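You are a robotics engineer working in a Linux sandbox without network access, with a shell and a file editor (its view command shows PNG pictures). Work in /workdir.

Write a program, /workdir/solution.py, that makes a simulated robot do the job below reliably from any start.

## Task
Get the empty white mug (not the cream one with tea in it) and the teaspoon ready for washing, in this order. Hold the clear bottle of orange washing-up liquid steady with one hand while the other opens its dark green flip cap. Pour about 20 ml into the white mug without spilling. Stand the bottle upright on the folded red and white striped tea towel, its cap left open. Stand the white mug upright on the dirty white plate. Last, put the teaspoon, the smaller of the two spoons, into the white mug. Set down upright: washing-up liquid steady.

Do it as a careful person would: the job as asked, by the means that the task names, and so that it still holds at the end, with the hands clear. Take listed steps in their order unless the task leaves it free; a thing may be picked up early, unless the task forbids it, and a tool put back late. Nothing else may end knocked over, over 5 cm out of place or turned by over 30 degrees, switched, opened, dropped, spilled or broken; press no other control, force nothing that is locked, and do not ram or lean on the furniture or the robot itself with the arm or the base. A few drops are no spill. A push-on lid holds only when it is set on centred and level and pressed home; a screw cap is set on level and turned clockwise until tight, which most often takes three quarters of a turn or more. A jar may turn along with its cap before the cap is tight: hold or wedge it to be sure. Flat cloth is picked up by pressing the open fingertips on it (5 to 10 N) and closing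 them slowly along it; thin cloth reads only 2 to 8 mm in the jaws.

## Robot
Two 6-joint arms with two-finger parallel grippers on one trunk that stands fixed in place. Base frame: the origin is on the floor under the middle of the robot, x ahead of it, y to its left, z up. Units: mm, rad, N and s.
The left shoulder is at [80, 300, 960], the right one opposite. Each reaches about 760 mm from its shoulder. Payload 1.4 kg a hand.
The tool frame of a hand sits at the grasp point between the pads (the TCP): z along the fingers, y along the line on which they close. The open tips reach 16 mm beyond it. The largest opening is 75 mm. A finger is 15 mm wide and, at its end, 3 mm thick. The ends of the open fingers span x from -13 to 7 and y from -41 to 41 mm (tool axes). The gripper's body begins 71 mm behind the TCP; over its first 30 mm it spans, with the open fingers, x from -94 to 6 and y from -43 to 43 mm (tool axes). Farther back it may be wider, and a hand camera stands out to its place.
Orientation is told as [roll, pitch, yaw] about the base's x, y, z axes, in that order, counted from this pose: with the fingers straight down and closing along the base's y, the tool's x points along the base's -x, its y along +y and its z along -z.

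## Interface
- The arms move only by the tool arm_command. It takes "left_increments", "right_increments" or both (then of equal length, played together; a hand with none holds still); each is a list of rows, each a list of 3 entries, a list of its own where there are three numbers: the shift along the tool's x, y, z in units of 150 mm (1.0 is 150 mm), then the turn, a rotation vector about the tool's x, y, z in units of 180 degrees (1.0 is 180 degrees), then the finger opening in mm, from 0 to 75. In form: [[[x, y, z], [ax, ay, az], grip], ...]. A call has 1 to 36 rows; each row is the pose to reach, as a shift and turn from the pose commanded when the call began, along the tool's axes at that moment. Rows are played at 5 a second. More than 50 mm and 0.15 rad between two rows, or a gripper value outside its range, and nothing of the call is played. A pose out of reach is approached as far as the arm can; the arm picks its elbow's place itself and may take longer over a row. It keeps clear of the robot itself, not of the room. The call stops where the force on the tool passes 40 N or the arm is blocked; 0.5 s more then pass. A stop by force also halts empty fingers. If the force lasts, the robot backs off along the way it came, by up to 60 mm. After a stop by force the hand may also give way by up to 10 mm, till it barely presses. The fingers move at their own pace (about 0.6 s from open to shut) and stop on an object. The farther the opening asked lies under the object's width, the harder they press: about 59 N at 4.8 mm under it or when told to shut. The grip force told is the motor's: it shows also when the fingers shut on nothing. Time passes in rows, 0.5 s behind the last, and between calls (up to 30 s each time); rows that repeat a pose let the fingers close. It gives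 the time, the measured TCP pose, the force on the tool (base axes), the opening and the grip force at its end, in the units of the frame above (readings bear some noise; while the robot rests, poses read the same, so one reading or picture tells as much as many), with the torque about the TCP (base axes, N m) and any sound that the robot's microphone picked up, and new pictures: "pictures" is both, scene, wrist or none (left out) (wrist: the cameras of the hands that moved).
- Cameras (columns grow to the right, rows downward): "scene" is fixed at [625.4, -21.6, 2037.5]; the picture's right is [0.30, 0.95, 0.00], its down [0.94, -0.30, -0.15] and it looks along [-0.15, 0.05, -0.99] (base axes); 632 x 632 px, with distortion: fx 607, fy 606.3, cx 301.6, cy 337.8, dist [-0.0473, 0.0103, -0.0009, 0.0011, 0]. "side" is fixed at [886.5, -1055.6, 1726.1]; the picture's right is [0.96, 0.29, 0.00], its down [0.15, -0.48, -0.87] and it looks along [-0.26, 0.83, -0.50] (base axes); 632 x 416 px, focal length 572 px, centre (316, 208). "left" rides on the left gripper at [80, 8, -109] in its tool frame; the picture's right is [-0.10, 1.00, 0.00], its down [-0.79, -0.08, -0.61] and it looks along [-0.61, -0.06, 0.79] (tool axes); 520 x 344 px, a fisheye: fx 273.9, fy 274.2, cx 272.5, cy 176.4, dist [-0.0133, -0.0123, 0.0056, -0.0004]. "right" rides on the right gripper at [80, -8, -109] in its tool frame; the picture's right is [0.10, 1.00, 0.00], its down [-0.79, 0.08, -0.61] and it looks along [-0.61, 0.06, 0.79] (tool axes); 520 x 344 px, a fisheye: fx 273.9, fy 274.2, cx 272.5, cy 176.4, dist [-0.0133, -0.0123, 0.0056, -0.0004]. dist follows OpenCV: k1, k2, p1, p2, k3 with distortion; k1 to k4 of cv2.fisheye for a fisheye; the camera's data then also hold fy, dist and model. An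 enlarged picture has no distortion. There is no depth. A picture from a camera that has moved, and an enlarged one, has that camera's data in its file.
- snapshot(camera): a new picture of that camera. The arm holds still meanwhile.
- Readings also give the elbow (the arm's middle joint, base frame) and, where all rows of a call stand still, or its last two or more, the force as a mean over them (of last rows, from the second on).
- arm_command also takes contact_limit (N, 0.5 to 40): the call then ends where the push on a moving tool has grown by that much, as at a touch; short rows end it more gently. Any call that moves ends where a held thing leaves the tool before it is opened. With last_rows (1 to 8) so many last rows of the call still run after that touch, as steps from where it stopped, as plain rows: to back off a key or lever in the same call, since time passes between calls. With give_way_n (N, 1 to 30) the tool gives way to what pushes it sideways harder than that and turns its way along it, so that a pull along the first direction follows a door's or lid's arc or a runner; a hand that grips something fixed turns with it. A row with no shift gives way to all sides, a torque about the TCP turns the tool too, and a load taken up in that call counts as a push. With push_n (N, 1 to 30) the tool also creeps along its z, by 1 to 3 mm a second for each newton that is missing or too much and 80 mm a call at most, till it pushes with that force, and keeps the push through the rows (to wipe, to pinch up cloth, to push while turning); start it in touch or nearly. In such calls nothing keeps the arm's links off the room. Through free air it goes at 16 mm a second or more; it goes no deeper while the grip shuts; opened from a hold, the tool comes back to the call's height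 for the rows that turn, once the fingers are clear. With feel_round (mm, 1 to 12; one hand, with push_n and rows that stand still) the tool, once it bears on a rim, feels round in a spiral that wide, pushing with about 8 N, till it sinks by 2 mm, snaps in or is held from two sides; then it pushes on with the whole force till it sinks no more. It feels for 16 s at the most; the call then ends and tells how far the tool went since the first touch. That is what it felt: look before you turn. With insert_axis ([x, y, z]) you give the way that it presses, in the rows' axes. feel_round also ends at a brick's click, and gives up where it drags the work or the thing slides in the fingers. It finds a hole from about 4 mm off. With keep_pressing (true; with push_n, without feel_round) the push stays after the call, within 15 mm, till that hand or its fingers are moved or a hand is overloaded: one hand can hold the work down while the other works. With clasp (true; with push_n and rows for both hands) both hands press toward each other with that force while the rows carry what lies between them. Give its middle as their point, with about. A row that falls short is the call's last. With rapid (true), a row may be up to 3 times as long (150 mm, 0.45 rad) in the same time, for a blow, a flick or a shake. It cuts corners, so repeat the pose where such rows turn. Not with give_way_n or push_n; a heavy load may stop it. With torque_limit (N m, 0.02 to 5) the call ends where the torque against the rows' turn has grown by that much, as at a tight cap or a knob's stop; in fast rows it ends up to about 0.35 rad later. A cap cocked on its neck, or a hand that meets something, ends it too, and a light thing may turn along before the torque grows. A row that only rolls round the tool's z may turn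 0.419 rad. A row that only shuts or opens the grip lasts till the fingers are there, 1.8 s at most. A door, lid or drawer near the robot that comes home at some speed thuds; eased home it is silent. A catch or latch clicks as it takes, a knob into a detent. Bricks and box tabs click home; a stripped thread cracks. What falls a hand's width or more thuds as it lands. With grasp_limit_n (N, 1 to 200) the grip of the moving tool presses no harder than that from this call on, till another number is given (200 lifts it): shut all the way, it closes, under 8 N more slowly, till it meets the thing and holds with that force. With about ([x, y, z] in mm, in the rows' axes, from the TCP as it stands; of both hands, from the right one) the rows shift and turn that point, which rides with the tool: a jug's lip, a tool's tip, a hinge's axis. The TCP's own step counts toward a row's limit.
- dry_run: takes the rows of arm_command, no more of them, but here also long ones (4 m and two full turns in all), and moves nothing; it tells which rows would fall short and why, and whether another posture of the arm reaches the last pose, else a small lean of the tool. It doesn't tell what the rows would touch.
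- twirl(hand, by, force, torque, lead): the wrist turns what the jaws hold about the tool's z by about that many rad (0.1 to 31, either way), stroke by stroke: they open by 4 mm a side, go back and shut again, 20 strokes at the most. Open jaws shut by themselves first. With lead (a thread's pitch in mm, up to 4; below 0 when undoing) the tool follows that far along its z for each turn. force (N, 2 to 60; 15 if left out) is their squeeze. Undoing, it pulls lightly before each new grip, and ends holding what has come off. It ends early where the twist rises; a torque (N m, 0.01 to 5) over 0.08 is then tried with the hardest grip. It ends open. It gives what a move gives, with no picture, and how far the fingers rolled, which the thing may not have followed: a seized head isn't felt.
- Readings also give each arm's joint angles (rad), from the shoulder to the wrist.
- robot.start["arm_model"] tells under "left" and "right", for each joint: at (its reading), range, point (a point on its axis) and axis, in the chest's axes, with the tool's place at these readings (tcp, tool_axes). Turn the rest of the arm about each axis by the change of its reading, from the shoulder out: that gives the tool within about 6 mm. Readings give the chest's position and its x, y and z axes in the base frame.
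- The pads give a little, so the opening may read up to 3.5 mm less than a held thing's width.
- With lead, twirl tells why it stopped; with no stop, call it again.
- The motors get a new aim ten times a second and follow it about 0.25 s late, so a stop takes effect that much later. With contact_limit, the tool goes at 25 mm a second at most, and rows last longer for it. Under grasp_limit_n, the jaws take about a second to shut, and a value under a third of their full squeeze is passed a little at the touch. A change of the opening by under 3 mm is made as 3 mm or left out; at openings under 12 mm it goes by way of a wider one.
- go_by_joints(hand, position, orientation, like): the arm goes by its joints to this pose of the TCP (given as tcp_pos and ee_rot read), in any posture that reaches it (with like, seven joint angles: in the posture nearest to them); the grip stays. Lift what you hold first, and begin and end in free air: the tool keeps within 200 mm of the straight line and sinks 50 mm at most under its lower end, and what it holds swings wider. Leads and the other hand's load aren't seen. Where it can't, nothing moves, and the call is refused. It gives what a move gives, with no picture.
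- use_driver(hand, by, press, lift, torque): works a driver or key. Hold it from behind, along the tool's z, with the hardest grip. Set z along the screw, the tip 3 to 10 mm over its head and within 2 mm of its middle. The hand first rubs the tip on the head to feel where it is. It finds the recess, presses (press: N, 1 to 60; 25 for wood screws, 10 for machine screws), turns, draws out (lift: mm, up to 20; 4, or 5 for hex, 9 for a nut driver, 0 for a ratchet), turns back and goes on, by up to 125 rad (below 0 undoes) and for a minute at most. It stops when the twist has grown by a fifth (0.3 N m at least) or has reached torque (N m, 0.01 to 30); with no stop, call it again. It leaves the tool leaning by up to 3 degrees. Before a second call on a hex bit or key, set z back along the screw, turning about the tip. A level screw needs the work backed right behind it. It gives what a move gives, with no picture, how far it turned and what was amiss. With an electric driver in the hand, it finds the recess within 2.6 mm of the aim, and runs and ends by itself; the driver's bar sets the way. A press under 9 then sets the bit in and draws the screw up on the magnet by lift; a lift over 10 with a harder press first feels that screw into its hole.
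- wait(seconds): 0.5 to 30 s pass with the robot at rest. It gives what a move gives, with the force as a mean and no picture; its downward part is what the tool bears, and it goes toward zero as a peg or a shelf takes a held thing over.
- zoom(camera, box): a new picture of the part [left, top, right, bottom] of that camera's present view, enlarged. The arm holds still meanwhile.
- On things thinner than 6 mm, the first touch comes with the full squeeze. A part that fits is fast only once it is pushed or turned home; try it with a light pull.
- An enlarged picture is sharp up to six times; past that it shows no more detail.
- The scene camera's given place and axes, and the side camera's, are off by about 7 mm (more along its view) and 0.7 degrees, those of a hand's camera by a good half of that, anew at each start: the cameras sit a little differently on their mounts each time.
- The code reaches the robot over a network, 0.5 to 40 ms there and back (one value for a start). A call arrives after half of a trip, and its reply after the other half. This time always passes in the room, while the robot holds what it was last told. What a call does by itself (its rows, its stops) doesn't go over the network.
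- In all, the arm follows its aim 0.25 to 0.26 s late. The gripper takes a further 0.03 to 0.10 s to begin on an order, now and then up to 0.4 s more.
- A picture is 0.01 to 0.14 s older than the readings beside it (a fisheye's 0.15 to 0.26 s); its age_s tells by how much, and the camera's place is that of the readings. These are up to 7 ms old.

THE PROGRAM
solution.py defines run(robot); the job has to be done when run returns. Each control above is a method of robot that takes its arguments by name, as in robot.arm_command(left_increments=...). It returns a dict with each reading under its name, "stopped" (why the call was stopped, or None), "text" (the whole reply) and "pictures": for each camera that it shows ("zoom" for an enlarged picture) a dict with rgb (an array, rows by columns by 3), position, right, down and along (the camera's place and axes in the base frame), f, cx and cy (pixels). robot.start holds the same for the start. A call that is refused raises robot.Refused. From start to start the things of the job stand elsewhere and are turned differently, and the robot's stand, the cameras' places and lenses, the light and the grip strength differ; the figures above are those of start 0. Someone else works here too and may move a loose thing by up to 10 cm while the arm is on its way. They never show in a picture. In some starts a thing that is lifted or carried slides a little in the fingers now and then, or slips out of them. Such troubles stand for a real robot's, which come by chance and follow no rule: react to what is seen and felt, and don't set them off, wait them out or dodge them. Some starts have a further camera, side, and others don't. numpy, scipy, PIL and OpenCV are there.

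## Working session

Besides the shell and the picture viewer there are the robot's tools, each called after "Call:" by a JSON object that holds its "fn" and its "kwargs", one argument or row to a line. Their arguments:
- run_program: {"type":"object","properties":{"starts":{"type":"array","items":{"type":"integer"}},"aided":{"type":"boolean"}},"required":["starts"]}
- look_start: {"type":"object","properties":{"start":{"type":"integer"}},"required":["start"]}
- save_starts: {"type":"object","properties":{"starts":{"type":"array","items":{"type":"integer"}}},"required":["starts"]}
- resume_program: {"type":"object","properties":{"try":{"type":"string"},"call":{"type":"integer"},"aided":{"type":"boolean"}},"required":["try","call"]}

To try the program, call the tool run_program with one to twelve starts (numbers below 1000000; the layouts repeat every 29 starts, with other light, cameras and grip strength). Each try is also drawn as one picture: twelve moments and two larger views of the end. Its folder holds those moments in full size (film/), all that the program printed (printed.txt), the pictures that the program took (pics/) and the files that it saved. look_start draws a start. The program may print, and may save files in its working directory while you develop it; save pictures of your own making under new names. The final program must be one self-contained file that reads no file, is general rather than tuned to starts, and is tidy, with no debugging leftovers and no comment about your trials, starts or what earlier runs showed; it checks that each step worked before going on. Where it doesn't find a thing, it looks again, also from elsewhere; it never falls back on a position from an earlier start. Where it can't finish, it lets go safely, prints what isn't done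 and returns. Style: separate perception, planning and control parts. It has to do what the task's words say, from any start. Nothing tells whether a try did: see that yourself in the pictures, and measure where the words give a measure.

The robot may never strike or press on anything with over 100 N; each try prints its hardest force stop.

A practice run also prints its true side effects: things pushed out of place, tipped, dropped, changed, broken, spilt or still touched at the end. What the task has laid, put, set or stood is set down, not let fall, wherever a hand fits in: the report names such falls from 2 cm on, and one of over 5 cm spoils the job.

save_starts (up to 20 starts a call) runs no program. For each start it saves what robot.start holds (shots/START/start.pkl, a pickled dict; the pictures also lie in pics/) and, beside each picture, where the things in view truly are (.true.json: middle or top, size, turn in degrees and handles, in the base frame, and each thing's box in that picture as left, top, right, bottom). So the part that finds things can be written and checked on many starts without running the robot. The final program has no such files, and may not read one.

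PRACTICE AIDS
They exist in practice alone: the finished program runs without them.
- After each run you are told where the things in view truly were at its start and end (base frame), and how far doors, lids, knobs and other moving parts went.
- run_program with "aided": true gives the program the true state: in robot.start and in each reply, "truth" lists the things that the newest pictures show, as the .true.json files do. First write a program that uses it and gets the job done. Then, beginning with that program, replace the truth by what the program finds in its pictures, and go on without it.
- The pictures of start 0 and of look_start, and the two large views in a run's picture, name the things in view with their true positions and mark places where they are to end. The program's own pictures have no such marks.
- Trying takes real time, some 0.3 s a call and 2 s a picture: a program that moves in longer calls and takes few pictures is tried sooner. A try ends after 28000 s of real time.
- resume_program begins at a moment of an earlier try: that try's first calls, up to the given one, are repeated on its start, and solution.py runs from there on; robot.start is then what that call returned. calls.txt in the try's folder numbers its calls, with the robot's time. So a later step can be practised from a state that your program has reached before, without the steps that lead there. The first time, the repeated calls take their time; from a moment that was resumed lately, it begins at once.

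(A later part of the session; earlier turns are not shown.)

```bash
cd /workdir; ls; cat mk.sh; wc -l src/*; cat src/10_head.py
```

```text
dev
ed.py
mk.sh
pics
pics.py
runs
scenes
sheet.py
shots
solution.py
src
start0
view
#!/bin/bash
# mk.sh [dev files...]: builds solution.py
cd /workdir; cat src/10_head.py src/20_perception.py src/30_planning.py src/40_control.py src/50_job.py > solution.py
for f in "$@"; do cat dev/$f.py >> solution.py; done; python3 -c "import ast;ast.parse(open('solution.py').read())"
  185 src/10_head.py
  724 src/20_perception.py
  427 src/30_planning.py
  232 src/40_control.py
  311 src/50_job.py
 1879 total
"""Get the white mug and the teaspoon ready for washing.

The file has five parts: geometry, perception, planning, control and the job itself.
Lengths are in mm, angles in rad and forces in N. A pose is a 4x4 matrix in the base frame as the
scene camera measures it; each arm's model is shifted into that frame by what its hand camera sees.
"""
from contextlib import suppress
from dataclasses import dataclass, field, replace
from functools import cached_property
from itertools import product

import cv2
import numpy as np
from scipy import ndimage
from scipy.sparse.csgraph import dijkstra
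from scipy.spatial.transform import Rotation

# ======================================================================================
# Geometry: the things, poses and the arms' kinematics
# ======================================================================================

rad = np.radians
UP = np.array([0.0, 0.0, 1.0])
WORKTOP = 900.0

# A thing's frame has its origin where it stands. Its x runs along the bottle's wide side (the
# cap's tab is toward -y, the hinge toward +y), toward the mug's handle or toward the spoon's bowl.
BOTTLE_SECTIONS = ((41.4, 22.4, 4.0), (41.4, 22.4, 162.5), (37.0, 20.3, 178.0))
BOTTLE_THICKNESS = 44.6
FLANGE_RADIUS, COLLAR_RADIUS, COLLAR_FOOT, COLLAR_TOP = 18.2, 15.3, 194.5, 213.5
LID_RADIUS, LID_TOP, HINGE_OFFSET, SPOUT_RADIUS = 12.5, 222.2, 14.0, 3.7
TAB_REACH, TAB_HALF_WIDTH = 15.8, 6.3
MUG_RADIUS, MUG_BORE, MUG_HEIGHT, MUG_FLOOR = 39.4, 36.1, 95.0, 6.0
PLATE_RADIUS, PLATE_RIM, PLATE_WELL = 100.0, 19.0, 6.0
TOWEL_SIDE, TOWEL_HEIGHT = 160.0, 16.0
SPOON_LENGTH, LARGER_SPOON_LENGTH = 140.0, 189.0
SUPPORT_HEIGHT = {"towel": TOWEL_HEIGHT, "plate": PLATE_WELL}
PARKED = np.array([0.0, -0.7, 1.9, 0.75, np.pi / 2, 0.0])


class Trouble(Exception):
    """A step did not go as planned."""


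def shift(x=0.0, y=0.0, z=0.0):
    """Translations; the arguments broadcast."""
    x, y, z = np.broadcast_arrays(x, y, z)
    pose = np.zeros(x.shape + (4, 4)) + np.eye(4)
    pose[..., 0, 3], pose[..., 1, 3], pose[..., 2, 3] = x, y, z
    return pose


def turn(axis, angle):
    """Rotations about the axis "x", "y" or "z"."""
    i, j = {"x": (1, 2), "y": (2, 0), "z": (0, 1)}[axis]
    pose = np.zeros(np.shape(angle) + (4, 4)) + np.eye(4)
    pose[..., i, i] = pose[..., j, j] = np.cos(angle)
    pose[..., j, i], pose[..., i, j] = np.sin(angle), -np.sin(angle)
    return pose


def standing(x, y, yaw=0.0, z=WORKTOP):
    return shift(x, y, z) @ turn("z", yaw)


def pointing(yaw, pitch):
    """Orientation of a hand whose fingers point toward yaw and downward by pitch."""
    return turn("z", yaw) @ turn("y", np.pi / 2 + np.asarray(pitch))


def inverse(pose):
    return np.linalg.inv(pose)


def place_of(pose):
    return pose[..., :3, 3]


def yaw_of(pose):
    return np.arctan2(pose[..., 1, 0], pose[..., 0, 0])


def transform(pose, points):
    """Points of a pose's frame in the outer frame."""
    points = np.asarray(points, float)
    if points.ndim == 1:
        return pose[..., :3, :3] @ points + pose[..., :3, 3]
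    return points @ np.swapaxes(pose[..., :3, :3], -1, -2) + pose[..., None, :3, 3]


def wrap(angle):
    return (angle + np.pi) % (2 * np.pi) - np.pi


def length(vectors):
    return np.linalg.norm(vectors, axis=-1)


def rotation_vector(pose):
    return Rotation.from_matrix(pose[..., :3, :3]).as_rotvec()


def nudged(pose, centre, twists):
    """A pose after a shift and a turn about a centre, both in the outer frame's axes: [..., 6]."""
    moves = shift(*np.moveaxis(centre + twists[..., :3], -1, 0))
    moves[..., :3, :3] = Rotation.from_rotvec(twists[..., 3:]).as_matrix()
    return moves @ shift(*-centre) @ pose


def straight(start, end):
    """Closely spaced poses on the straight way from one pose to another."""
    spin = rotation_vector(inverse(start) @ end)
    step = place_of(end) - place_of(start)
    share = np.linspace(0, 1, 2 + int(max(length(step) / 8, length(spin) / 0.05)))[:, None]
    poses = shift(*(place_of(start) + share * step).T)
    poses[:, :3, :3] = start[:3, :3] @ Rotation.from_rotvec(share * spin).as_matrix()
    return poses


class Kinematics:
    """One arm: a swivel, three parallel bends, a sideways tilt of the wrist and a roll."""

    LIMITS = np.array([[-2.583, -1.536, 0.035, -1.536, 0.035, -2.059],
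                       [3.019, 2.059, 3.054, 1.536, 3.107, 2.059]])
    SHOULDER, UPPER_ARM, FOREARM, FOREARM_KINK, WRIST = 20.0, 264.0, 252.24, 0.2402, 73.9
    TOOL = shift(43.8, 0.0, 166.4)
    LEAST_ELBOW_BEND, MOST_WRIST_TILT = 0.22, rad(76)

    def __init__(self, side, chest):
        self.side = side
        self.sign = -1 if side == "left" else 1
        self.mount = np.asarray(chest, float) + [60.0, -300.0 * self.sign, 0.0]
        self.offset, self.zero = np.zeros(3), np.zeros(6)

    @property
    def origin(self):
        return self.mount + self.offset

    def frames(self, joints):
        """The frame behind each joint, and last the tool's."""
        swivel, shoulder, elbow, bend, tilt, roll = np.moveaxis(joints + self.zero, -1, 0)
        links = [turn("z", self.sign * swivel),
                 shift(self.SHOULDER) @ turn("y", shoulder),
                 shift(z=self.UPPER_ARM) @ turn("y", elbow - self.FOREARM_KINK),
                 shift(z=self.FOREARM) @ turn("y", bend + self.FOREARM_KINK),
                 shift(z=self.WRIST) @ turn("x", self.sign * (tilt - np.pi / 2)),
                 turn("z", self.sign * roll),
                 self.TOOL]
        frames = [shift(*self.origin)]
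        for link in links:
            frames.append(frames[-1] @ link)
        return frames[1:]

    def pose(self, joints):
        return self.frames(joints)[-1]

    def solve(self, pose):
        """Joint angles for tool poses, and their slack to the nearest limit (below 0: out of reach)."""
        wrist = place_of(pose @ inverse(self.TOOL)) - self.origin
        swivel = np.arctan2(wrist[..., 1], wrist[..., 0])
        local = turn("z", -swivel) @ pose
        tilt = -np.arcsin(np.clip(local[..., 1, 2], -1, 1))
        roll = np.arctan2(local[..., 1, 0], local[..., 1, 1])
        slope = np.arctan2(local[..., 0, 2], local[..., 2, 2]) % (2 * np.pi)
        out = length(wrist[..., :2]) - self.SHOULDER - self.WRIST * np.sin(slope)
        rise = wrist[..., 2] - self.WRIST * np.cos(slope)
        upper, fore = self.UPPER_ARM, self.FOREARM
        elbow = np.arccos(np.clip((out ** 2 + rise ** 2 - upper ** 2 - fore ** 2) / (2 * upper * fore), -1, 1))
        shoulder = np.arctan2(out, rise) - np.arctan2(fore * np.sin(elbow), upper + fore * np.cos(elbow))
        joints = np.stack([self.sign * swivel, shoulder, elbow + self.FOREARM_KINK,
                           slope - shoulder - elbow - self.FOREARM_KINK,
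                           np.pi / 2 + self.sign * tilt, self.sign * roll], -1) - self.zero
        slack = np.minimum(joints - self.LIMITS[0], self.LIMITS[1] - joints).min(-1)
        return joints, np.minimum.reduce([slack, elbow - self.LEAST_ELBOW_BEND, self.MOST_WRIST_TILT - abs(tilt)])

    def jacobian(self, joints, point):
        """How a point that rides with the tool moves and turns with each joint: [..., joint, 6]."""
        frames = self.frames(joints)
        point = transform(frames[-1], point)
        signs = [self.sign, 1, 1, 1, self.sign, self.sign]
        axes = [sign * frame[..., :3, column] for frame, column, sign in zip(frames, (2, 1, 1, 1, 0, 2), signs)]
        return np.stack([np.concatenate([np.cross(axis, point - place_of(frame)), axis], -1)
                         for frame, axis in zip(frames, axes)], -2)
```

```bash
cd /workdir; sed -n 1,420p src/20_perception.py
```

```text
# ======================================================================================
# Perception: finding the things in pictures
# ======================================================================================

CELL, OUTLINE_ERROR = 2.0, 0.35
GRID = np.stack(np.meshgrid(np.arange(-200, 1000, CELL), np.arange(-950, 950, CELL), indexing="ij"), -1)


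def camera_pose(picture):
    pose = shift(*picture["position"])
    pose[:3, :3] = np.transpose([picture["right"], picture["down"], picture["along"]])
    return pose


def look_up(image, pixels, border=cv2.BORDER_REPLICATE):
    """Interpolated values of an image at pixels [..., (column, row)]."""
    count = pixels.size // 2
    maps = np.zeros((count // 1024 + 1, 1024, 2), np.float32)
    maps.reshape(-1, 2)[:count] = pixels.reshape(-1, 2)
    values = cv2.remap(image, maps, None, cv2.INTER_LINEAR, borderMode=border)
    return values.reshape(-1, *image.shape[2:])[:count].reshape(pixels.shape[:-1] + image.shape[2:])


def blur(image, sigma):
    return cv2.GaussianBlur(np.asarray(image, np.float32), (0, 0), sigma)


def gradients(image):
    return [cv2.Sobel(image, cv2.CV_32F, *order) / 8 for order in ((1, 0), (0, 1))]


def disc(radius):
    return cv2.getStructuringElement(cv2.MORPH_ELLIPSE, (2 * int(radius / CELL) + 1,) * 2)


def brightness(colour):
    return colour.mean(-1)


def tealness(colour):
    return colour[..., 1] - colour[..., 0] - abs(colour[..., 1] - colour[..., 2])


def redness(colour):
    return colour[..., 0] - colour[..., 1:].max(-1)


def warmth(colour):
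    return colour[..., 0] - colour[..., 2]


def middle_of(outline, pose):
    return transform(pose, outline.mean((0, 1)))


def spread(sideways, upward=0.0, yaw=0.0, tilt=0.0):
    """The covariance of a twist."""
    return np.diag(np.maximum([sideways, sideways, upward, tilt, tilt, yaw], 1e-6) ** 2)


@dataclass
class Sighting:
    """A thing's pose as fitted, and the twist about centre that led there from the pose expected."""
    pose: np.ndarray
    score: float
    centre: np.ndarray = None
    twist: np.ndarray = None
    information: np.ndarray = None
    lid: float = None


class View:
    """A picture, in logarithmic colours, with the camera that took it."""

    def __init__(self, picture, camera=None):
        self.picture = picture
        self.camera = camera_pose(picture) if camera is None else camera
        self.colour = np.log(picture["rgb"].astype(np.float32) + 12)
        self.size = np.array(self.colour.shape[1::-1])
        self.softened = {}

    def project(self, points):
        x, y, z = np.moveaxis((points - place_of(self.camera)) @ self.camera[:3, :3], -1, 0)
        model, k = self.picture.get("model"), self.picture.get("dist")
        if model == "fisheye":
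            off_axis = np.hypot(x, y) + 1e-9
            angle = np.arctan2(off_axis, z)
            gain = angle * np.polyval([*k[::-1], 1], angle ** 2) / off_axis
            x, y = x * gain, y * gain
        else:
            x, y = x / np.maximum(z, 1), y / np.maximum(z, 1)
            if k is not None:
                square = np.minimum(x * x + y * y, 2)
                gain = 1 + k[0] * square + k[1] * square ** 2 + 2 * k[2] * y + 2 * k[3] * x
                x, y = x * gain + k[3] * square, y * gain + k[2] * square
        return np.stack([self.picture["cx"] + self.picture["f"] * x,
                         self.picture["cy"] + self.picture.get("fy", self.picture["f"]) * y], -1)

    def scale(self, point):
        """Pixels per mm at a point."""
        return self.picture["f"] / length(point - place_of(self.camera))

    def shows(self, points):
        pixels = self.project(points)
        return ((pixels > 1) & (pixels < self.size - 2)).all(-1)

    def colours(self, points):
        return look_up(self.colour, self.project(points))

    def box(self, point, radius):
        """The part of the picture to enlarge for a look at a point's surroundings."""
        half = np.clip(radius * self.scale(point), self.size[0] / 12, self.size[1] / 2 - 1)
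        centre = np.clip(self.project(point), half, self.size - half)
        return [int(value) for value in (*(centre - half), *(centre + half))]

    @cached_property
    def edges(self):
        """Each pixel's edge direction as a doubled angle, of length up to one."""
        across, down = gradients(blur(self.colour, 1.0))
        field = np.dstack([(down ** 2 - across ** 2).sum(-1), -2 * (across * down).sum(-1)])
        return field / ((across ** 2 + down ** 2).sum(-1, keepdims=True) + 0.035 ** 2)

    def only(self, pixels):
        """This view with the edges of these pixels alone."""
        view = View(self.picture, self.camera)
        view.edges = self.edges * pixels[..., None]
        return view

    def agreement(self, outline, poses, tolerance=1.0):
        """How well an outline [n, 2, 3] lies on the picture's edges (up to one) at each of the poses."""
        if tolerance not in self.softened:
            self.softened[tolerance] = blur(self.edges, tolerance)
        start, end = (self.project(transform(poses, outline[:, i])) for i in (0, 1))
        edges = look_up(self.softened[tolerance], (start + end) / 2, cv2.BORDER_CONSTANT)
        dx, dy = np.moveaxis(end - start, -1, 0)
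        alike = (edges[..., 0] * (dx * dx - dy * dy) + edges[..., 1] * 2 * dx * dy) / (dx * dx + dy * dy + 1e-6)
        return alike.mean(-1)

    def fit(self, outline, pose, covariance):
        """Shift and turn a thing, whose twist has this covariance, till its outline lies on the edges."""
        random, draws, reach = np.random.default_rng(0), np.zeros((1, 6)), 1.4
        root, centre = np.linalg.cholesky(covariance).T, middle_of(outline, pose)
        tolerance = self.scale(centre) * np.sqrt(covariance.diagonal().max()) / 4
        for count, shrink in [(4000, 0.4)] + [(500, 0.66)] * 10:
            draws = np.vstack([draws, random.choice(draws, count) + random.normal(0, reach, (count, 6))])
            merits = self.agreement(outline, nudged(pose, centre, draws @ root), max(tolerance, 1.0))
            draws = draws[np.argsort(0.003 * (draws ** 2).sum(-1) - merits)[:25]]
            reach, tolerance = reach * shrink, tolerance * 0.7
        found = nudged(pose, centre, draws[0] @ root)
        return Sighting(found, float(self.agreement(outline, found)), centre, draws[0] @ root,
                        self.information(outline, found))

    def information(self, outline, pose):
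        """The inverse covariance of a twist that was fitted with this outline."""
        ends = self.project(transform(pose, outline.reshape(-1, 3))).reshape(-1, 2, 2)
        normals = (ends[:, 1] - ends[:, 0])[:, ::-1] * [1, -1]
        middles, centre, steps = outline.mean(1), middle_of(outline, pose), np.array([1, 1, 1, 0.01, 0.01, 0.01])
        moves = self.project(transform(nudged(pose, centre, np.diag(steps)), middles)) - ends.mean(1)
        rates = (moves * normals).sum(-1) / (length(normals) + 1e-9)
        rates /= steps[:, None] * self.scale(centre) * OUTLINE_ERROR
        return rates @ rates.T / len(outline)


# --- Outlines: short strokes along the edges that a thing shows, in its own frame


def ring(radius, height, count=48):
    angles = np.linspace(0, 2 * np.pi, count, endpoint=False)
    return np.stack([radius * np.cos(angles), radius * np.sin(angles), np.full(count, float(height))], -1)


def bottle_body():
    oval = np.sign(ring(1, 1)) * abs(ring(1, 1)) ** 0.8
    return np.vstack([oval * section for section in BOTTLE_SECTIONS])


def strokes(corners, count, closed=True, drawn=np.asarray):
    """A chain of corners cut into strokes that are equally long as drawn."""
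    corners = np.array([*corners, corners[0]] if closed else corners, float)
    along = np.concatenate([[0], np.cumsum(length(np.diff(drawn(corners), axis=0)))])
    points = np.stack([np.interp(np.linspace(0, along[-1], count + 1), along, axis) for axis in corners.T], -1)
    return np.stack([points[:-1], points[1:]], 1)


def silhouette(view, pose, points, count):
    """The outline of a convex body."""
    def drawn(corners):
        return view.project(transform(pose, corners)).astype(np.float32)
    return strokes(points[cv2.convexHull(drawn(points), returnPoints=False).ravel()], count, drawn=drawn)


def hinged(angle):
    """The lid's motion in the bottle's frame."""
    return shift(0, HINGE_OFFSET, COLLAR_TOP) @ turn("x", -angle) @ shift(0, -HINGE_OFFSET, -COLLAR_TOP)


def lid_outline(view, bottle, angle):
    lid = np.vstack([ring(LID_RADIUS, COLLAR_TOP), ring(LID_RADIUS, LID_TOP - 1.2)])
    return silhouette(view, bottle, transform(hinged(angle), lid), 24)


def cap_outline(view, bottle):
    """The collar as seen from above."""
    collar = np.vstack([ring(FLANGE_RADIUS, COLLAR_FOOT), ring(COLLAR_RADIUS, COLLAR_TOP)])
    return np.vstack([silhouette(view, bottle, collar, 24), strokes(ring(COLLAR_RADIUS, COLLAR_TOP), 24)])


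def bottle_outline(view, bottle, lid_angle):
    tab = [(x * TAB_HALF_WIDTH, y, LID_TOP) for x, y in ((-1, -9), (-1, -TAB_REACH), (1, -TAB_REACH), (1, -9))]
    parts = [silhouette(view, bottle, bottle_body(), 40), cap_outline(view, bottle),
             lid_outline(view, bottle, lid_angle), strokes(transform(hinged(lid_angle), tab), 32)]
    return np.vstack(parts + [strokes(ring(SPOUT_RADIUS, COLLAR_TOP), 16)] * int(lid_angle > rad(90)))


def near_side(view, bottle, radius, height):
    """The half of a ring round the bottle's axis that faces the camera."""
    eye = transform(inverse(bottle), place_of(view.camera))
    return transform(turn("z", np.arctan2(eye[1], eye[0]) - rad(82.5)), ring(radius, height)[:23])


def collar_side_outline(view, bottle):
    foot, top = near_side(view, bottle, COLLAR_RADIUS, 197.8), near_side(view, bottle, 14.5, 213.9)
    return strokes(np.vstack([foot, top[::-1]]), 72)


def cap_side_outline(view, bottle, lid_angle):
    top = near_side(view, bottle, 11.9, 221.6)
    shut_lid = strokes([top[0] - 4 * UP, *top, top[-1] - 4 * UP], 36, closed=False)
    return np.vstack([collar_side_outline(view, bottle)] + [shut_lid] * int(lid_angle < rad(20)))


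def flank_outline(view, bottle):
    """The two edges of the bottle's body as seen from the side."""
    eye, section = transform(inverse(bottle), place_of(view.camera)), bottle_body()[:48]
    bearings = wrap(np.arctan2(*(section - eye).T[1::-1]) - np.arctan2(-eye[1], -eye[0]))
    return np.vstack([strokes([section[edge] + 6 * UP, section[edge] + 156 * UP], 60, closed=False)
                      for edge in (bearings.argmin(), bearings.argmax())])


def bottle_side_outline(view, bottle, lid_angle):
    """From well below, the lid is hidden and the neck shows through the body as a dark disc."""
    if transform(inverse(bottle), place_of(view.camera))[2] > 100:
        head = [cap_side_outline(view, bottle, lid_angle)]
    else:
        head = [collar_side_outline(view, bottle)[::2], strokes(ring(17, 189.5), 60)]
    return np.vstack([flank_outline(view, bottle), *head])


def finger_outline(opening):
    corners = np.array([(7.8, 23.3, -53), (7, 7.3, -12.5), (6.5, 3.1, 14.6), (6.5, 0, 14.6), (-3.6, 0, 14.6),
                        (-16.5, 0, 0), (-36.4, 0, -33)])
    edge = strokes(corners + [0, opening / 2, 0], 60, closed=False)
    return np.vstack([edge, edge * [1, -1, 1]])


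def plate_outline():
    return strokes(ring(PLATE_RADIUS - 0.5, PLATE_RIM - 1), 96)


def rim_outline():
    return np.vstack([strokes(ring(radius, MUG_HEIGHT - 1.5), 48) for radius in (MUG_RADIUS, MUG_BORE)])


def towel_corners():
    return transform(turn("z", np.pi / 4), ring(TOWEL_SIDE / np.sqrt(2), TOWEL_HEIGHT - 4, 4))


def spoon_corners():
    side = np.array([(-70, 1.5, 2), (-67, 4.1, 2), (-45, 3.9, 4), (-20, 3.0, 8), (8, 1.9, 13), (18, 2.3, 13),
                     (23, 3.3, 12), (28, 9.0, 10), (36, 13.5, 9), (45, 14.5, 9), (55, 13.1, 10), (64, 8.5, 10),
                     (69, 3.4, 10)])
    return np.vstack([side, side[::-1] * [1, -1, 1]])


# --- The search of the whole worktop


def cells(points):
    """Where points lie in the grid, as (column, row)."""
    return ((points[..., :2] - GRID[0, 0]) / CELL)[..., ::-1]


def grid_points(height):
    return np.dstack([GRID, np.full(GRID.shape[:2], WORKTOP + height)])


def stencil(corners, yaw=0.0):
    """A shape drawn to the grid's scale, weighted by its perimeter."""
    pixels = transform(turn("z", yaw), corners)[:, 1::-1] / CELL
    half = int(length(pixels).max()) + 2
    fine = cv2.fillPoly(np.zeros((8 * half + 4,) * 2, np.float32), [np.int32((pixels + half + 0.5) * 4)], 1.0)
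    shape = cv2.resize(fine, (2 * half + 1,) * 2, interpolation=cv2.INTER_AREA)
    return shape / cv2.arcLength(np.float32(pixels), True)


def match_map(feature, stencils):
    """For each cell, the share of the best stencil's border along which the feature falls outward."""
    across, down = gradients(blur(feature, 0.7))
    size = np.hypot(across, down) + 0.05
    outflow = -gradients(across / size)[0] - gradients(down / size)[1]
    scores = np.array([cv2.filter2D(outflow, -1, shape) for shape in stencils])
    return scores.max(0), scores.argmax(0)


def peaks(scores, count):
    """The best cells within the arms' range, at least 30 mm apart."""
    in_range = np.hypot(GRID[..., 0] - 60, abs(GRID[..., 1]) - 300) < 900
    rows, columns = np.nonzero((scores == cv2.dilate(scores, disc(30))) & in_range)
    best = np.argsort(-scores[rows, columns])[:count]
    return list(zip(rows[best], columns[best]))


def find_plate(view):
    scores, _ = match_map(brightness(view.colours(grid_points(PLATE_RIM))), [stencil(ring(PLATE_RADIUS, 0))])
    cell = peaks(scores, 1)[0]
    return Sighting(view.fit(plate_outline(), standing(*GRID[cell]), spread(3)).pose, scores[cell])


def find_towel(view):
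    red = np.uint8(redness(view.colours(grid_points(TOWEL_HEIGHT - 3))) > 0.45)
    cloth = cv2.morphologyEx(red, cv2.MORPH_CLOSE, disc(14)).astype(np.float32)
    yaws = np.arange(0, np.pi / 2, rad(5))
    stencils = [stencil(towel_corners(), yaw) for yaw in yaws]
    scores, best = match_map(cloth, stencils)
    cover = np.max([cv2.filter2D(cloth, -1, shape / shape.sum()) for shape in stencils], 0)
    cell = peaks(scores / 4 + cover, 1)[0]
    return Sighting(standing(*GRID[cell], yaws[best[cell]]), cover[cell])


def spot_bottle(view, _):
    """Where the dark green cap is."""
    teal = tealness(view.colours(grid_points(COLLAR_TOP)))
    scores = cv2.filter2D(teal.clip(0, 0.3), -1, disc(14) / disc(14).sum())
    return [standing(*GRID[cell]) for cell in peaks(scores, 1)]


def spot_mug(view, poses):
    """The rim of a mug's size that is most nearly as white as the plate's and has no dark tea inside."""
    plate_rim = transform(poses["plate"], ring(PLATE_RADIUS - 9, PLATE_RIM - 3))
    if not view.shows(plate_rim).all():
        return []
    white = np.median(view.colours(plate_rim), 0)
    band = np.vstack([ring(MUG_RADIUS + 1, 0)[[*range(48), 0]], ring(MUG_BORE - 2, 0)[[0, *range(47, -1, -1)]]])
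    scores, _ = match_map(brightness(view.colours(grid_points(MUG_HEIGHT))), [stencil(band)])
    ranked = []
    for cell in peaks(scores, 8):
        mug = view.fit(strokes(ring(MUG_RADIUS, MUG_HEIGHT), 48), standing(*GRID[cell]), spread(3))
        rim, inside = (np.median(view.colours(transform(mug.pose, ring(radius, MUG_HEIGHT))), 0) - white
                       for radius in (MUG_RADIUS - 2, 16))
        dullness = max(-0.1 - brightness(rim), 0) + max(-1.1 - brightness(inside), 0)
        ranked.append((mug.score - 3 * abs(warmth(rim)) - 2 * dullness, mug.pose))
    return [pose for merit, pose in sorted(ranked, key=lambda entry: -entry[0])[:1] if merit > 0.1]


def find_worktop(view):
    """Each cell's distance beyond the front edge: the line where the warm floor gives way to the cool stone."""
    seen = view.shows(grid_points(0))
    slope = np.stack(gradients(blur(warmth(view.colours(grid_points(0))), 2))[::-1], -1)[seen]
    fall, places = -slope / (length(slope)[:, None] + 0.01), GRID[seen]
    strong = length(fall) > 0.3
    lines = []
    for normal in ring(1, 0, 720)[np.r_[-160:160], :2]:
        votes = np.bincount((places[strong] @ normal / 4).clip(0).astype(int), fall[strong] @ normal, 160)[40:160]
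        lines.append((votes.max(), *normal, 4 * (np.argmax(votes) + 40.5)))
    _, x, y, distance = max(lines)
    return GRID @ [x, y] - distance


def along_sight(view, points, height=WORKTOP):
    """Where the lines of sight to points cross a height."""
    eye = place_of(view.camera)
    return (eye + (points - eye) * (eye[2] - height) / np.maximum(eye[2] - points[:, 2:], 1))[:, :2]


def covered(view, points):
    """The cells that a convex body hides or covers in the picture."""
    corners = cv2.convexHull(np.int32(cells(along_sight(view, points))))
    return cv2.fillConvexPoly(np.zeros(GRID.shape[:2], np.uint8), corners, 1)


def beside(view, poses, margin=12):
    """The cells in view where none of these things is seen."""
    taken = np.max([covered(view, hull_of(name, pose)) for name, pose in poses.items()], 0)
    return view.shows(grid_points(0)) & (cv2.dilate(taken, disc(margin)) == 0)


def find_clutter(view, searched):
    """The searched cells that other things take up. Marks too small to be things are left out."""
    across, down = gradients(blur(view.colours(grid_points(0)), 0.8))
    steepness = np.sqrt((across ** 2 + down ** 2).sum(-1))
    grain = cv2.medianBlur(np.uint8(steepness.clip(0, 0.04) * 5000), 45) / 5000
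    edges = np.uint8((steepness > np.maximum(3.6 * grain, 0.06)) & searched)
    labels, _ = ndimage.label(cv2.morphologyEx(edges, cv2.MORPH_CLOSE, disc(4)))
    spans = [max(side.stop - side.start for side in box) * CELL for box in ndimage.find_objects(labels)]
    return ndimage.binary_fill_holes(np.array([0, *spans])[labels] > 72)


def spot_spoon(view, poses):
    """The likeliest places of the teaspoon. Longer cutlery runs on beyond the shape's ends."""
    others = {name: pose for name, pose in poses.items() if name != "spoon"}
    on_worktop = find_worktop(view) > 10
    colour = view.colours(grid_points(8))
    contrast = colour - cv2.medianBlur(np.uint8(colour * 45), 35) / np.float32(45)
    feature = np.minimum(abs(brightness(contrast)) + 2 * abs(warmth(contrast)), 0.45)
    yaws = np.arange(0, 2 * np.pi, rad(4))
    scores, best = match_map(feature, [stencil(spoon_corners(), yaw) for yaw in yaws])
    feature *= beside(view, others) & on_worktop
    beyond = np.array([(x, y, 0) for x in range(76, 100, 2) for y in range(-14, 15, 2)])
    ranked = []
    for cell in peaks(scores * (beside(view, others, 0) & on_worktop), 20):
        spoon = standing(*GRID[cell], yaws[best[cell]])
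        ends = look_up(feature, cells(transform(spoon @ turn("z", np.array([0, np.pi])), beyond)))
        profiles = ends.reshape(2, 12, 15).mean(1)
        running_on = (profiles[:, 3:-3].max(1) - profiles.min(1)).max()
        strayed = length(place_of(spoon - poses.get("spoon", spoon))) > 140
        ranked.append((scores[cell] - running_on - 0.15 * strayed, spoon))
    return [pose for _, pose in sorted(ranked, key=lambda entry: -entry[0])[:6]]


# --- Close looks
```

```bash
cd /workdir; sed -n 420,724p src/20_perception.py
```

```text
# --- Close looks


def measure_bottle(view, guess, play=np.pi):
    """The bottle's pose, turned by play at most from the guess, and its lid's angle. An open lid has to look green;
    a shut one may be white with glare."""
    green = np.uint8(blur(tealness(view.colour), 2) > 0.08)
    by_green = view.only(ndimage.distance_transform_edt(1 - green) < 6 * view.scale(transform(guess, COLLAR_TOP * UP)))
    guess = by_green.fit(cap_outline(view, guess), guess, spread(16)).pose
    guess = view.fit(cap_outline(view, guess), guess, spread(1.5)).pose
    turned, sightings = guess @ turn("z", np.arange(-play, play, rad(4))), []
    for lid in rad([0, 15, 30, 45, 60, 80, 100, 120, 132, 143]):
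        best = max(turned, key=lambda pose: view.agreement(bottle_outline(view, pose, lid), pose, 2.0))
        for pose in best @ turn("z", np.array([0, np.pi] if play > 2 else [0])):
            seen = view.fit(bottle_outline(view, pose, lid), pose, spread(1, yaw=0.05))
            lid_face = view.project(transform(seen.pose @ hinged(lid), ring(8, LID_TOP - 4)))
            off_colour = lid > rad(70) and look_up(green, lid_face).mean() < 0.3
            sightings.append(replace(seen, lid=lid, score=seen.score - 0.12 * off_colour))
    return max(sightings, key=lambda sighting: sighting.score)


def measure_mug(view, guess):
    mug = view.fit(rim_outline(), guess, spread(5))
    turned = mug.pose @ turn("z", np.arange(0, 2 * np.pi, rad(3)))
    sides = np.vstack([strokes([(44, y, 82), (56, y, 84), (68, y, 78)], 8, closed=False) for y in (-6.5, 6.5)])
    top, left, right = (brightness(view.colours(transform(turned, sides[:8, 0] * [1, y, 1]))) for y in (0, -2, 2))
    standing_out = np.minimum(top - left, 0.4).mean(-1) + np.minimum(top - right, 0.4).mean(-1)
    return Sighting(turned[np.argmax(view.agreement(sides, turned, 2.0) + standing_out)], mug.score)


def measure_spoon(view, guess):
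    """The teaspoon's pose. Along other cutlery its outline fits without the bowl, or worse than a larger one."""
    outline = strokes(spoon_corners(), 130)
    spoon = view.fit(outline, guess, spread(5, yaw=0.06))
    bowl = view.agreement(outline[outline[:, 0, 0] > 23], spoon.pose)
    enlarged = outline * LARGER_SPOON_LENGTH / SPOON_LENGTH
    larger = max(view.fit(enlarged, spoon.pose @ shift(x), spread(4, yaw=0.03)).score for x in (-24, 24))
    return replace(spoon, score=min(spoon.score, 1.3 * bowl) * (spoon.score > larger))


def mouth_of(view, mug):
    """The colours at points all over the mug's mouth."""
    points = np.vstack([ring(radius, MUG_HEIGHT, 3 * radius) for radius in range(2, 34, 2)])
    return look_up(blur(view.colour, 2), view.project(place_of(mug) + points))


def mug_floor(view, mug):
    """Points of the mug's floor that the camera sees through its mouth."""
    points = transform(mug, np.vstack([ring(radius, MUG_FLOOR + 4) for radius in (8, 16, 22, 28, 33)]))
    in_mouth = along_sight(view, points, place_of(mug)[2] + MUG_HEIGHT)
    return points[length(in_mouth - place_of(mug)[:2]) < MUG_BORE - 4]


def outline_of(part, view, pose, lid_angle=0.0):
    """What a thing, or the bottle's cap, is known by where it is expected."""
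    outline = {"bottle": lambda: bottle_side_outline(view, pose, lid_angle),
               "cap": lambda: np.vstack([cap_side_outline(view, pose, lid_angle), strokes(ring(15.7, 192.7), 30)]),
               "towel": lambda: strokes(towel_corners(), 96), "spoon": lambda: strokes(spoon_corners(), 130),
               "mug": rim_outline, "plate": plate_outline}[part]()
    return outline[view.shows(transform(pose, outline[:, 0]))]


def shadow_of(view, balls):
    """The cells that these balls (x, y, z, radius) hide from the camera."""
    eye, shadow = place_of(view.camera), np.zeros(GRID.shape[:2], np.uint8)
    for ball, centre in zip(balls, cells(along_sight(view, balls[:, :3]))):
        gain = (eye[2] - WORKTOP) / (eye[2] - ball[2])
        cv2.circle(shadow, np.int32(centre), int((ball[3] + 20) * gain / CELL), 1, -1)
    return shadow


def unhidden(view, points, balls):
    return look_up(shadow_of(view, balls), cells(along_sight(view, points))) == 0


def hull_of(name, pose):
    """Points whose convex hull holds a thing."""
    points = {"bottle": np.vstack([bottle_body(), ring(32, LID_TOP)]),
              "mug": np.vstack([ring(MUG_RADIUS, 0), ring(MUG_RADIUS, MUG_HEIGHT), [(80, 0, 20), (80, 0, 85)]]),
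              "plate": ring(PLATE_RADIUS, PLATE_RIM), "towel": towel_corners() * 1.03, "spoon": spoon_corners()}[name]
    return transform(pose, points)


# --- What the robot knows of the room


@dataclass
class Scene:
    """The job's things, and for each cell its distance to other things and to the bare worktop's border.
    liquid_in_mug is None while that is not known."""
    poses: dict = field(default_factory=dict)
    lid_angle: float = 0.0
    liquid_in_mug: bool = None
    spoon_in_mug: bool = False
    clutter: np.ndarray = field(default_factory=lambda: np.full(GRID.shape[:2], 1000, np.float32))
    bare: np.ndarray = field(default_factory=lambda: np.zeros(GRID.shape[:2], np.float32))

    def distance(self, name, other):
        return length(place_of(self.poses[name] - self.poses[other])[:2])

    def supported(self, pose):
        """The pose, upright, at the height of what lies under it."""
        heights = [height for name, height in SUPPORT_HEIGHT.items()
                   if length(place_of(pose - self.poses[name])[:2]) < 75]
        return standing(*place_of(pose)[:2], yaw_of(pose), WORKTOP + max(heights, default=0))


class Calibration:
    """A Kalman filter for the scene camera's offset and for the zeros of both arms' joints."""

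    OFFSET, ZEROS = np.array([20.0, 20.0]), np.array([0.015, 0.02, 0.02, 0.045, 0.045, 0.045])
    THING = spread(3.0, 1.0, 0.03, 0.005)
    DRIFT, GATE = 0.2, 45.0

    def __init__(self, models):
        self.models = models
        self.covariance = np.diag(np.concatenate([self.OFFSET, self.ZEROS, self.ZEROS]) ** 2)
        for model in models:
            model.offset, model.zero = np.zeros(3), np.zeros(6)

    def slots(self, model):
        return 2 + 6 * self.models.index(model) + np.arange(6)

    def loosen(self, model, share=1.0):
        """The zeros change a little with the arm's posture."""
        self.covariance[self.slots(model), self.slots(model)] += (share * self.DRIFT * self.ZEROS) ** 2

    def effects(self, model, joints, point):
        """How each unknown shifts and turns a point that rides with the hand."""
        effects = np.eye(6, 14) * [[1], [1], [0], [0], [0], [0]]
        effects[:, self.slots(model)] = model.jacobian(joints, transform(inverse(model.pose(joints)), point)).T
        return effects

    def doubt(self, model, joints, point):
        """The covariance of the twist by which a thing at that point may seem to be off."""
        effects = self.effects(model, joints, point)
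        return effects @ self.covariance @ effects.T + self.THING

    def learn(self, model, joints, sighting, held=False):
        """Take in a sighting of a standing thing by the hand's camera, or of a held one by the scene camera.
        Gives the twist by which the thing itself is taken to be off, or None for a sighting that cannot be."""
        effects = self.effects(model, joints, sighting.centre) * (1 if held else -1)
        expected = effects @ self.covariance @ effects.T + self.THING
        weights = np.linalg.solve(np.eye(6) + sighting.information @ expected, sighting.information)
        if sighting.twist @ weights @ sighting.twist > self.GATE:
            return None
        gain = self.covariance @ effects.T @ weights
        change = gain @ sighting.twist
        self.covariance -= gain @ effects @ self.covariance
        for each in self.models:
            each.offset = each.offset + [*change[:2], 0]
            each.zero = each.zero + change[self.slots(each)]
        return self.THING @ weights @ sighting.twist


class Eyes:
    """Takes the pictures and keeps the scene and the calibration up to date."""

    LEAST_SCORE = {"plate": 0.4, "towel": 0.6, "bottle": 0.38, "mug": 0.44, "spoon": 0.37}
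    # How a thing is spotted in an overview and measured in an enlarged picture, and the height to centre that on.
    CLOSE_LOOKS = {"bottle": (spot_bottle, measure_bottle, 150), "mug": (spot_mug, measure_mug, 70),
                   "spoon": (spot_spoon, measure_spoon, 0)}

    def __init__(self, link, arms):
        self.link, self.arms = link, arms
        self.scene, self.scores = Scene(), {}
        self.overview = View(link.readings["pictures"]["scene"])
        self.calibration = Calibration([arm.model for arm in arms])
        self.lenses = {arm: link.readings["pictures"][arm.side] for arm in arms}
        self.mounts = {arm: self.find_mount(arm, self.lenses[arm]) for arm in arms}

    @staticmethod
    def find_mount(arm, picture):
        """The hand camera's true pose in the tool's frame, from where it sees the fingers."""
        told = inverse(arm.nominal.pose(arm.joints)) @ camera_pose(picture)
        fingers = View(picture, told).fit(finger_outline(arm.gap), np.eye(4), spread(4, 4, 0.007, 0.007))
        return inverse(fingers.pose) @ told if fingers.score > 0.4 else told

    def picture(self, camera):
        return self.link.call("snapshot", camera=camera)["pictures"][camera]

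    def close_up(self, point, radius=100):
        return View(self.link.call("zoom", camera="scene", box=self.overview.box(point, radius))["pictures"]["zoom"])

    def hand_view(self, arm, point=None, radius=42):
        """What a hand's camera sees once the arm is at rest; enlarged round a point if one is given."""
        self.link.call("wait", seconds=0.5)
        camera = arm.pose @ self.mounts[arm]
        if point is None:
            return View(self.picture(arm.side), camera)
        box = View(self.lenses[arm], camera).box(point, radius)
        return View(self.link.call("zoom", camera=arm.side, box=box)["pictures"]["zoom"], camera)

    def renew_overview(self):
        self.overview = View(self.picture("scene"))

    def forget_calibration(self):
        self.calibration = Calibration(self.calibration.models)

    def note(self, name, sighting):
        """Take a sighting into the scene if it is good enough, and tell whether it is."""
        if sighting.score < self.LEAST_SCORE[name]:
            return False
        self.scene.poses[name], self.scores[name] = sighting.pose, sighting.score
        if sighting.lid is not None:
            self.scene.lid_angle = sighting.lid
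        return True

    def measure(self, name, guess, arm=None):
        _, measure, height = self.CLOSE_LOOKS[name]
        point = transform(guess, height * UP)
        return measure(self.close_up(point) if arm is None else self.hand_view(arm, point, 100), guess)

    def find(self, name, arm=None):
        """Look for a thing where it was last and then all over, from above or with a hand's camera."""
        scene, view = self.scene, self.overview if arm is None else self.hand_view(arm)
        if name not in self.CLOSE_LOOKS:
            return self.note(name, {"plate": find_plate, "towel": find_towel}[name](view))

        def guesses():
            if name in scene.poses and arm is None:
                yield scene.poses[name]
            yield from map(scene.supported, self.CLOSE_LOOKS[name][0](view, scene.poses))
        sightings, certain = [], max(self.LEAST_SCORE[name] + 0.1, 0.85 * self.scores.get(name, 0))
        for guess in guesses():
            sightings.append(self.measure(name, guess, arm))
            if sightings[-1].score > certain:
                break
        return bool(sightings) and self.note(name, max(sightings, key=lambda sighting: sighting.score))

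    def map_worktop(self, robot_balls):
        """Note what else is on the worktop, and where it is bare."""
        view, worktop = self.overview, find_worktop(self.overview)
        open_to_view = shadow_of(view, robot_balls) == 0
        clutter = find_clutter(view, (worktop > 10) & open_to_view & beside(view, self.scene.poses))
        bare = (worktop > 0) & open_to_view & view.shows(grid_points(0)) & ~clutter
        self.scene.clutter, self.scene.bare = (np.float32(ndimage.distance_transform_edt(region) * CELL)
                                               for region in (~clutter, bare))

    def look_at_lid(self):
        """Note how far the held bottle's lid is open."""
        bottle = self.scene.poses["bottle"]
        seen = measure_bottle(self.close_up(transform(bottle, 150 * UP)), bottle, rad(16))
        if seen.score < 0.3:
            raise Trouble("the lid is not to be seen")
        self.scene.poses["bottle"], self.scene.lid_angle = seen.pose, seen.lid

    def look_for_liquid(self, robot_balls):
        """Note whether there is liquid in the mug, if enough of its floor shows. Glare may whiten most of it."""
        if self.scene.liquid_in_mug:
            return
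        mug = self.scene.poses["mug"]
        view = self.close_up(transform(mug, 70 * UP))
        floor, rim = mug_floor(view, mug), transform(mug, ring(MUG_RADIUS - 1.6, MUG_HEIGHT))
        floor, rim = (points[unhidden(view, points, robot_balls)] for points in (floor, rim))
        if len(floor) > 10 and len(rim) > 10 and view.agreement(rim_outline(), mug, 2.0) > 0.15:
            floor, rim = (look_up(blur(warmth(view.colour), 2), view.project(points)) for points in (floor, rim))
            self.scene.liquid_in_mug = bool(np.percentile(floor, 95) - np.median(rim) > 0.2)

    def mug_mouth(self):
        mug = self.scene.poses["mug"]
        return mouth_of(self.close_up(transform(mug, 70 * UP)), mug)

    def look_for_spoon_in_mug(self, mouth_before):
        """Note whether something has come into the mug's mouth."""
        change = self.mug_mouth() - mouth_before
        self.scene.spoon_in_mug = np.mean(abs(change - np.median(change, 0)).max(-1) > 0.3) > 0.015

    def confirm(self, name, robot_balls):
        """Make sure that what the robot does not hide of a thing is still where it was in the overview."""
        view, pose = View(self.picture("scene")), self.scene.poses[name]
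        outline = outline_of(name, view, pose)
        outline = outline[unhidden(view, transform(pose, outline[:, 0]), robot_balls)]
        if len(outline) > 24 and view.agreement(outline, pose, 1.5) < 0.5 * self.overview.agreement(outline, pose, 1.5):
            raise Trouble(f"the {name} has been moved")

    def watch_pouring(self, arm):
        """Look from above at the mug and at the tilted bottle's cap beside it."""
        bottle = arm.pose @ inverse(arm.grasp)
        spout, mouth = transform(bottle, COLLAR_TOP * UP), transform(self.scene.poses["mug"], MUG_HEIGHT * UP)
        view = self.close_up((spout + mouth) / 2)
        mug = view.fit(rim_outline(), self.scene.poses["mug"], spread(4))
        if mug.score < 0.25:
            raise Trouble("the mug is not where it was")
        self.scene.poses["mug"] = mug.pose
        cap = view.fit(np.vstack([cap_outline(view, bottle), lid_outline(view, bottle, self.scene.lid_angle)]), bottle,
                       spread(7, 5, 0.04, 0.04))
        if cap.score < 0.25:
            raise Trouble("the bottle's cap is not where it should be")
        arm.grasp = inverse(shift(*cap.twist[:2]) @ bottle) @ arm.pose

    def sight(self, arm, part):
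        """Look at a standing thing with a hand's camera, and bring hand and thing into agreement."""
        name = "bottle" if part == "cap" else part
        pose = self.scene.poses[name]
        view = self.hand_view(arm, transform(pose, 207 * UP) if part == "cap" else None)
        outline = outline_of(part, view, pose, self.scene.lid_angle)
        self.calibration.loosen(arm.model)
        seen = view.fit(outline, pose, self.calibration.doubt(arm.model, arm.joints, middle_of(outline, pose)))
        error = self.calibration.learn(arm.model, arm.joints, seen) if seen.score > 0.3 else None
        if error is None:
            raise Trouble(f"the {arm.side} hand does not see the {part} where it was")
        self.scene.poses[name] = nudged(pose, seen.centre, error * [1, 1, 1, 0, 0, 1])
```

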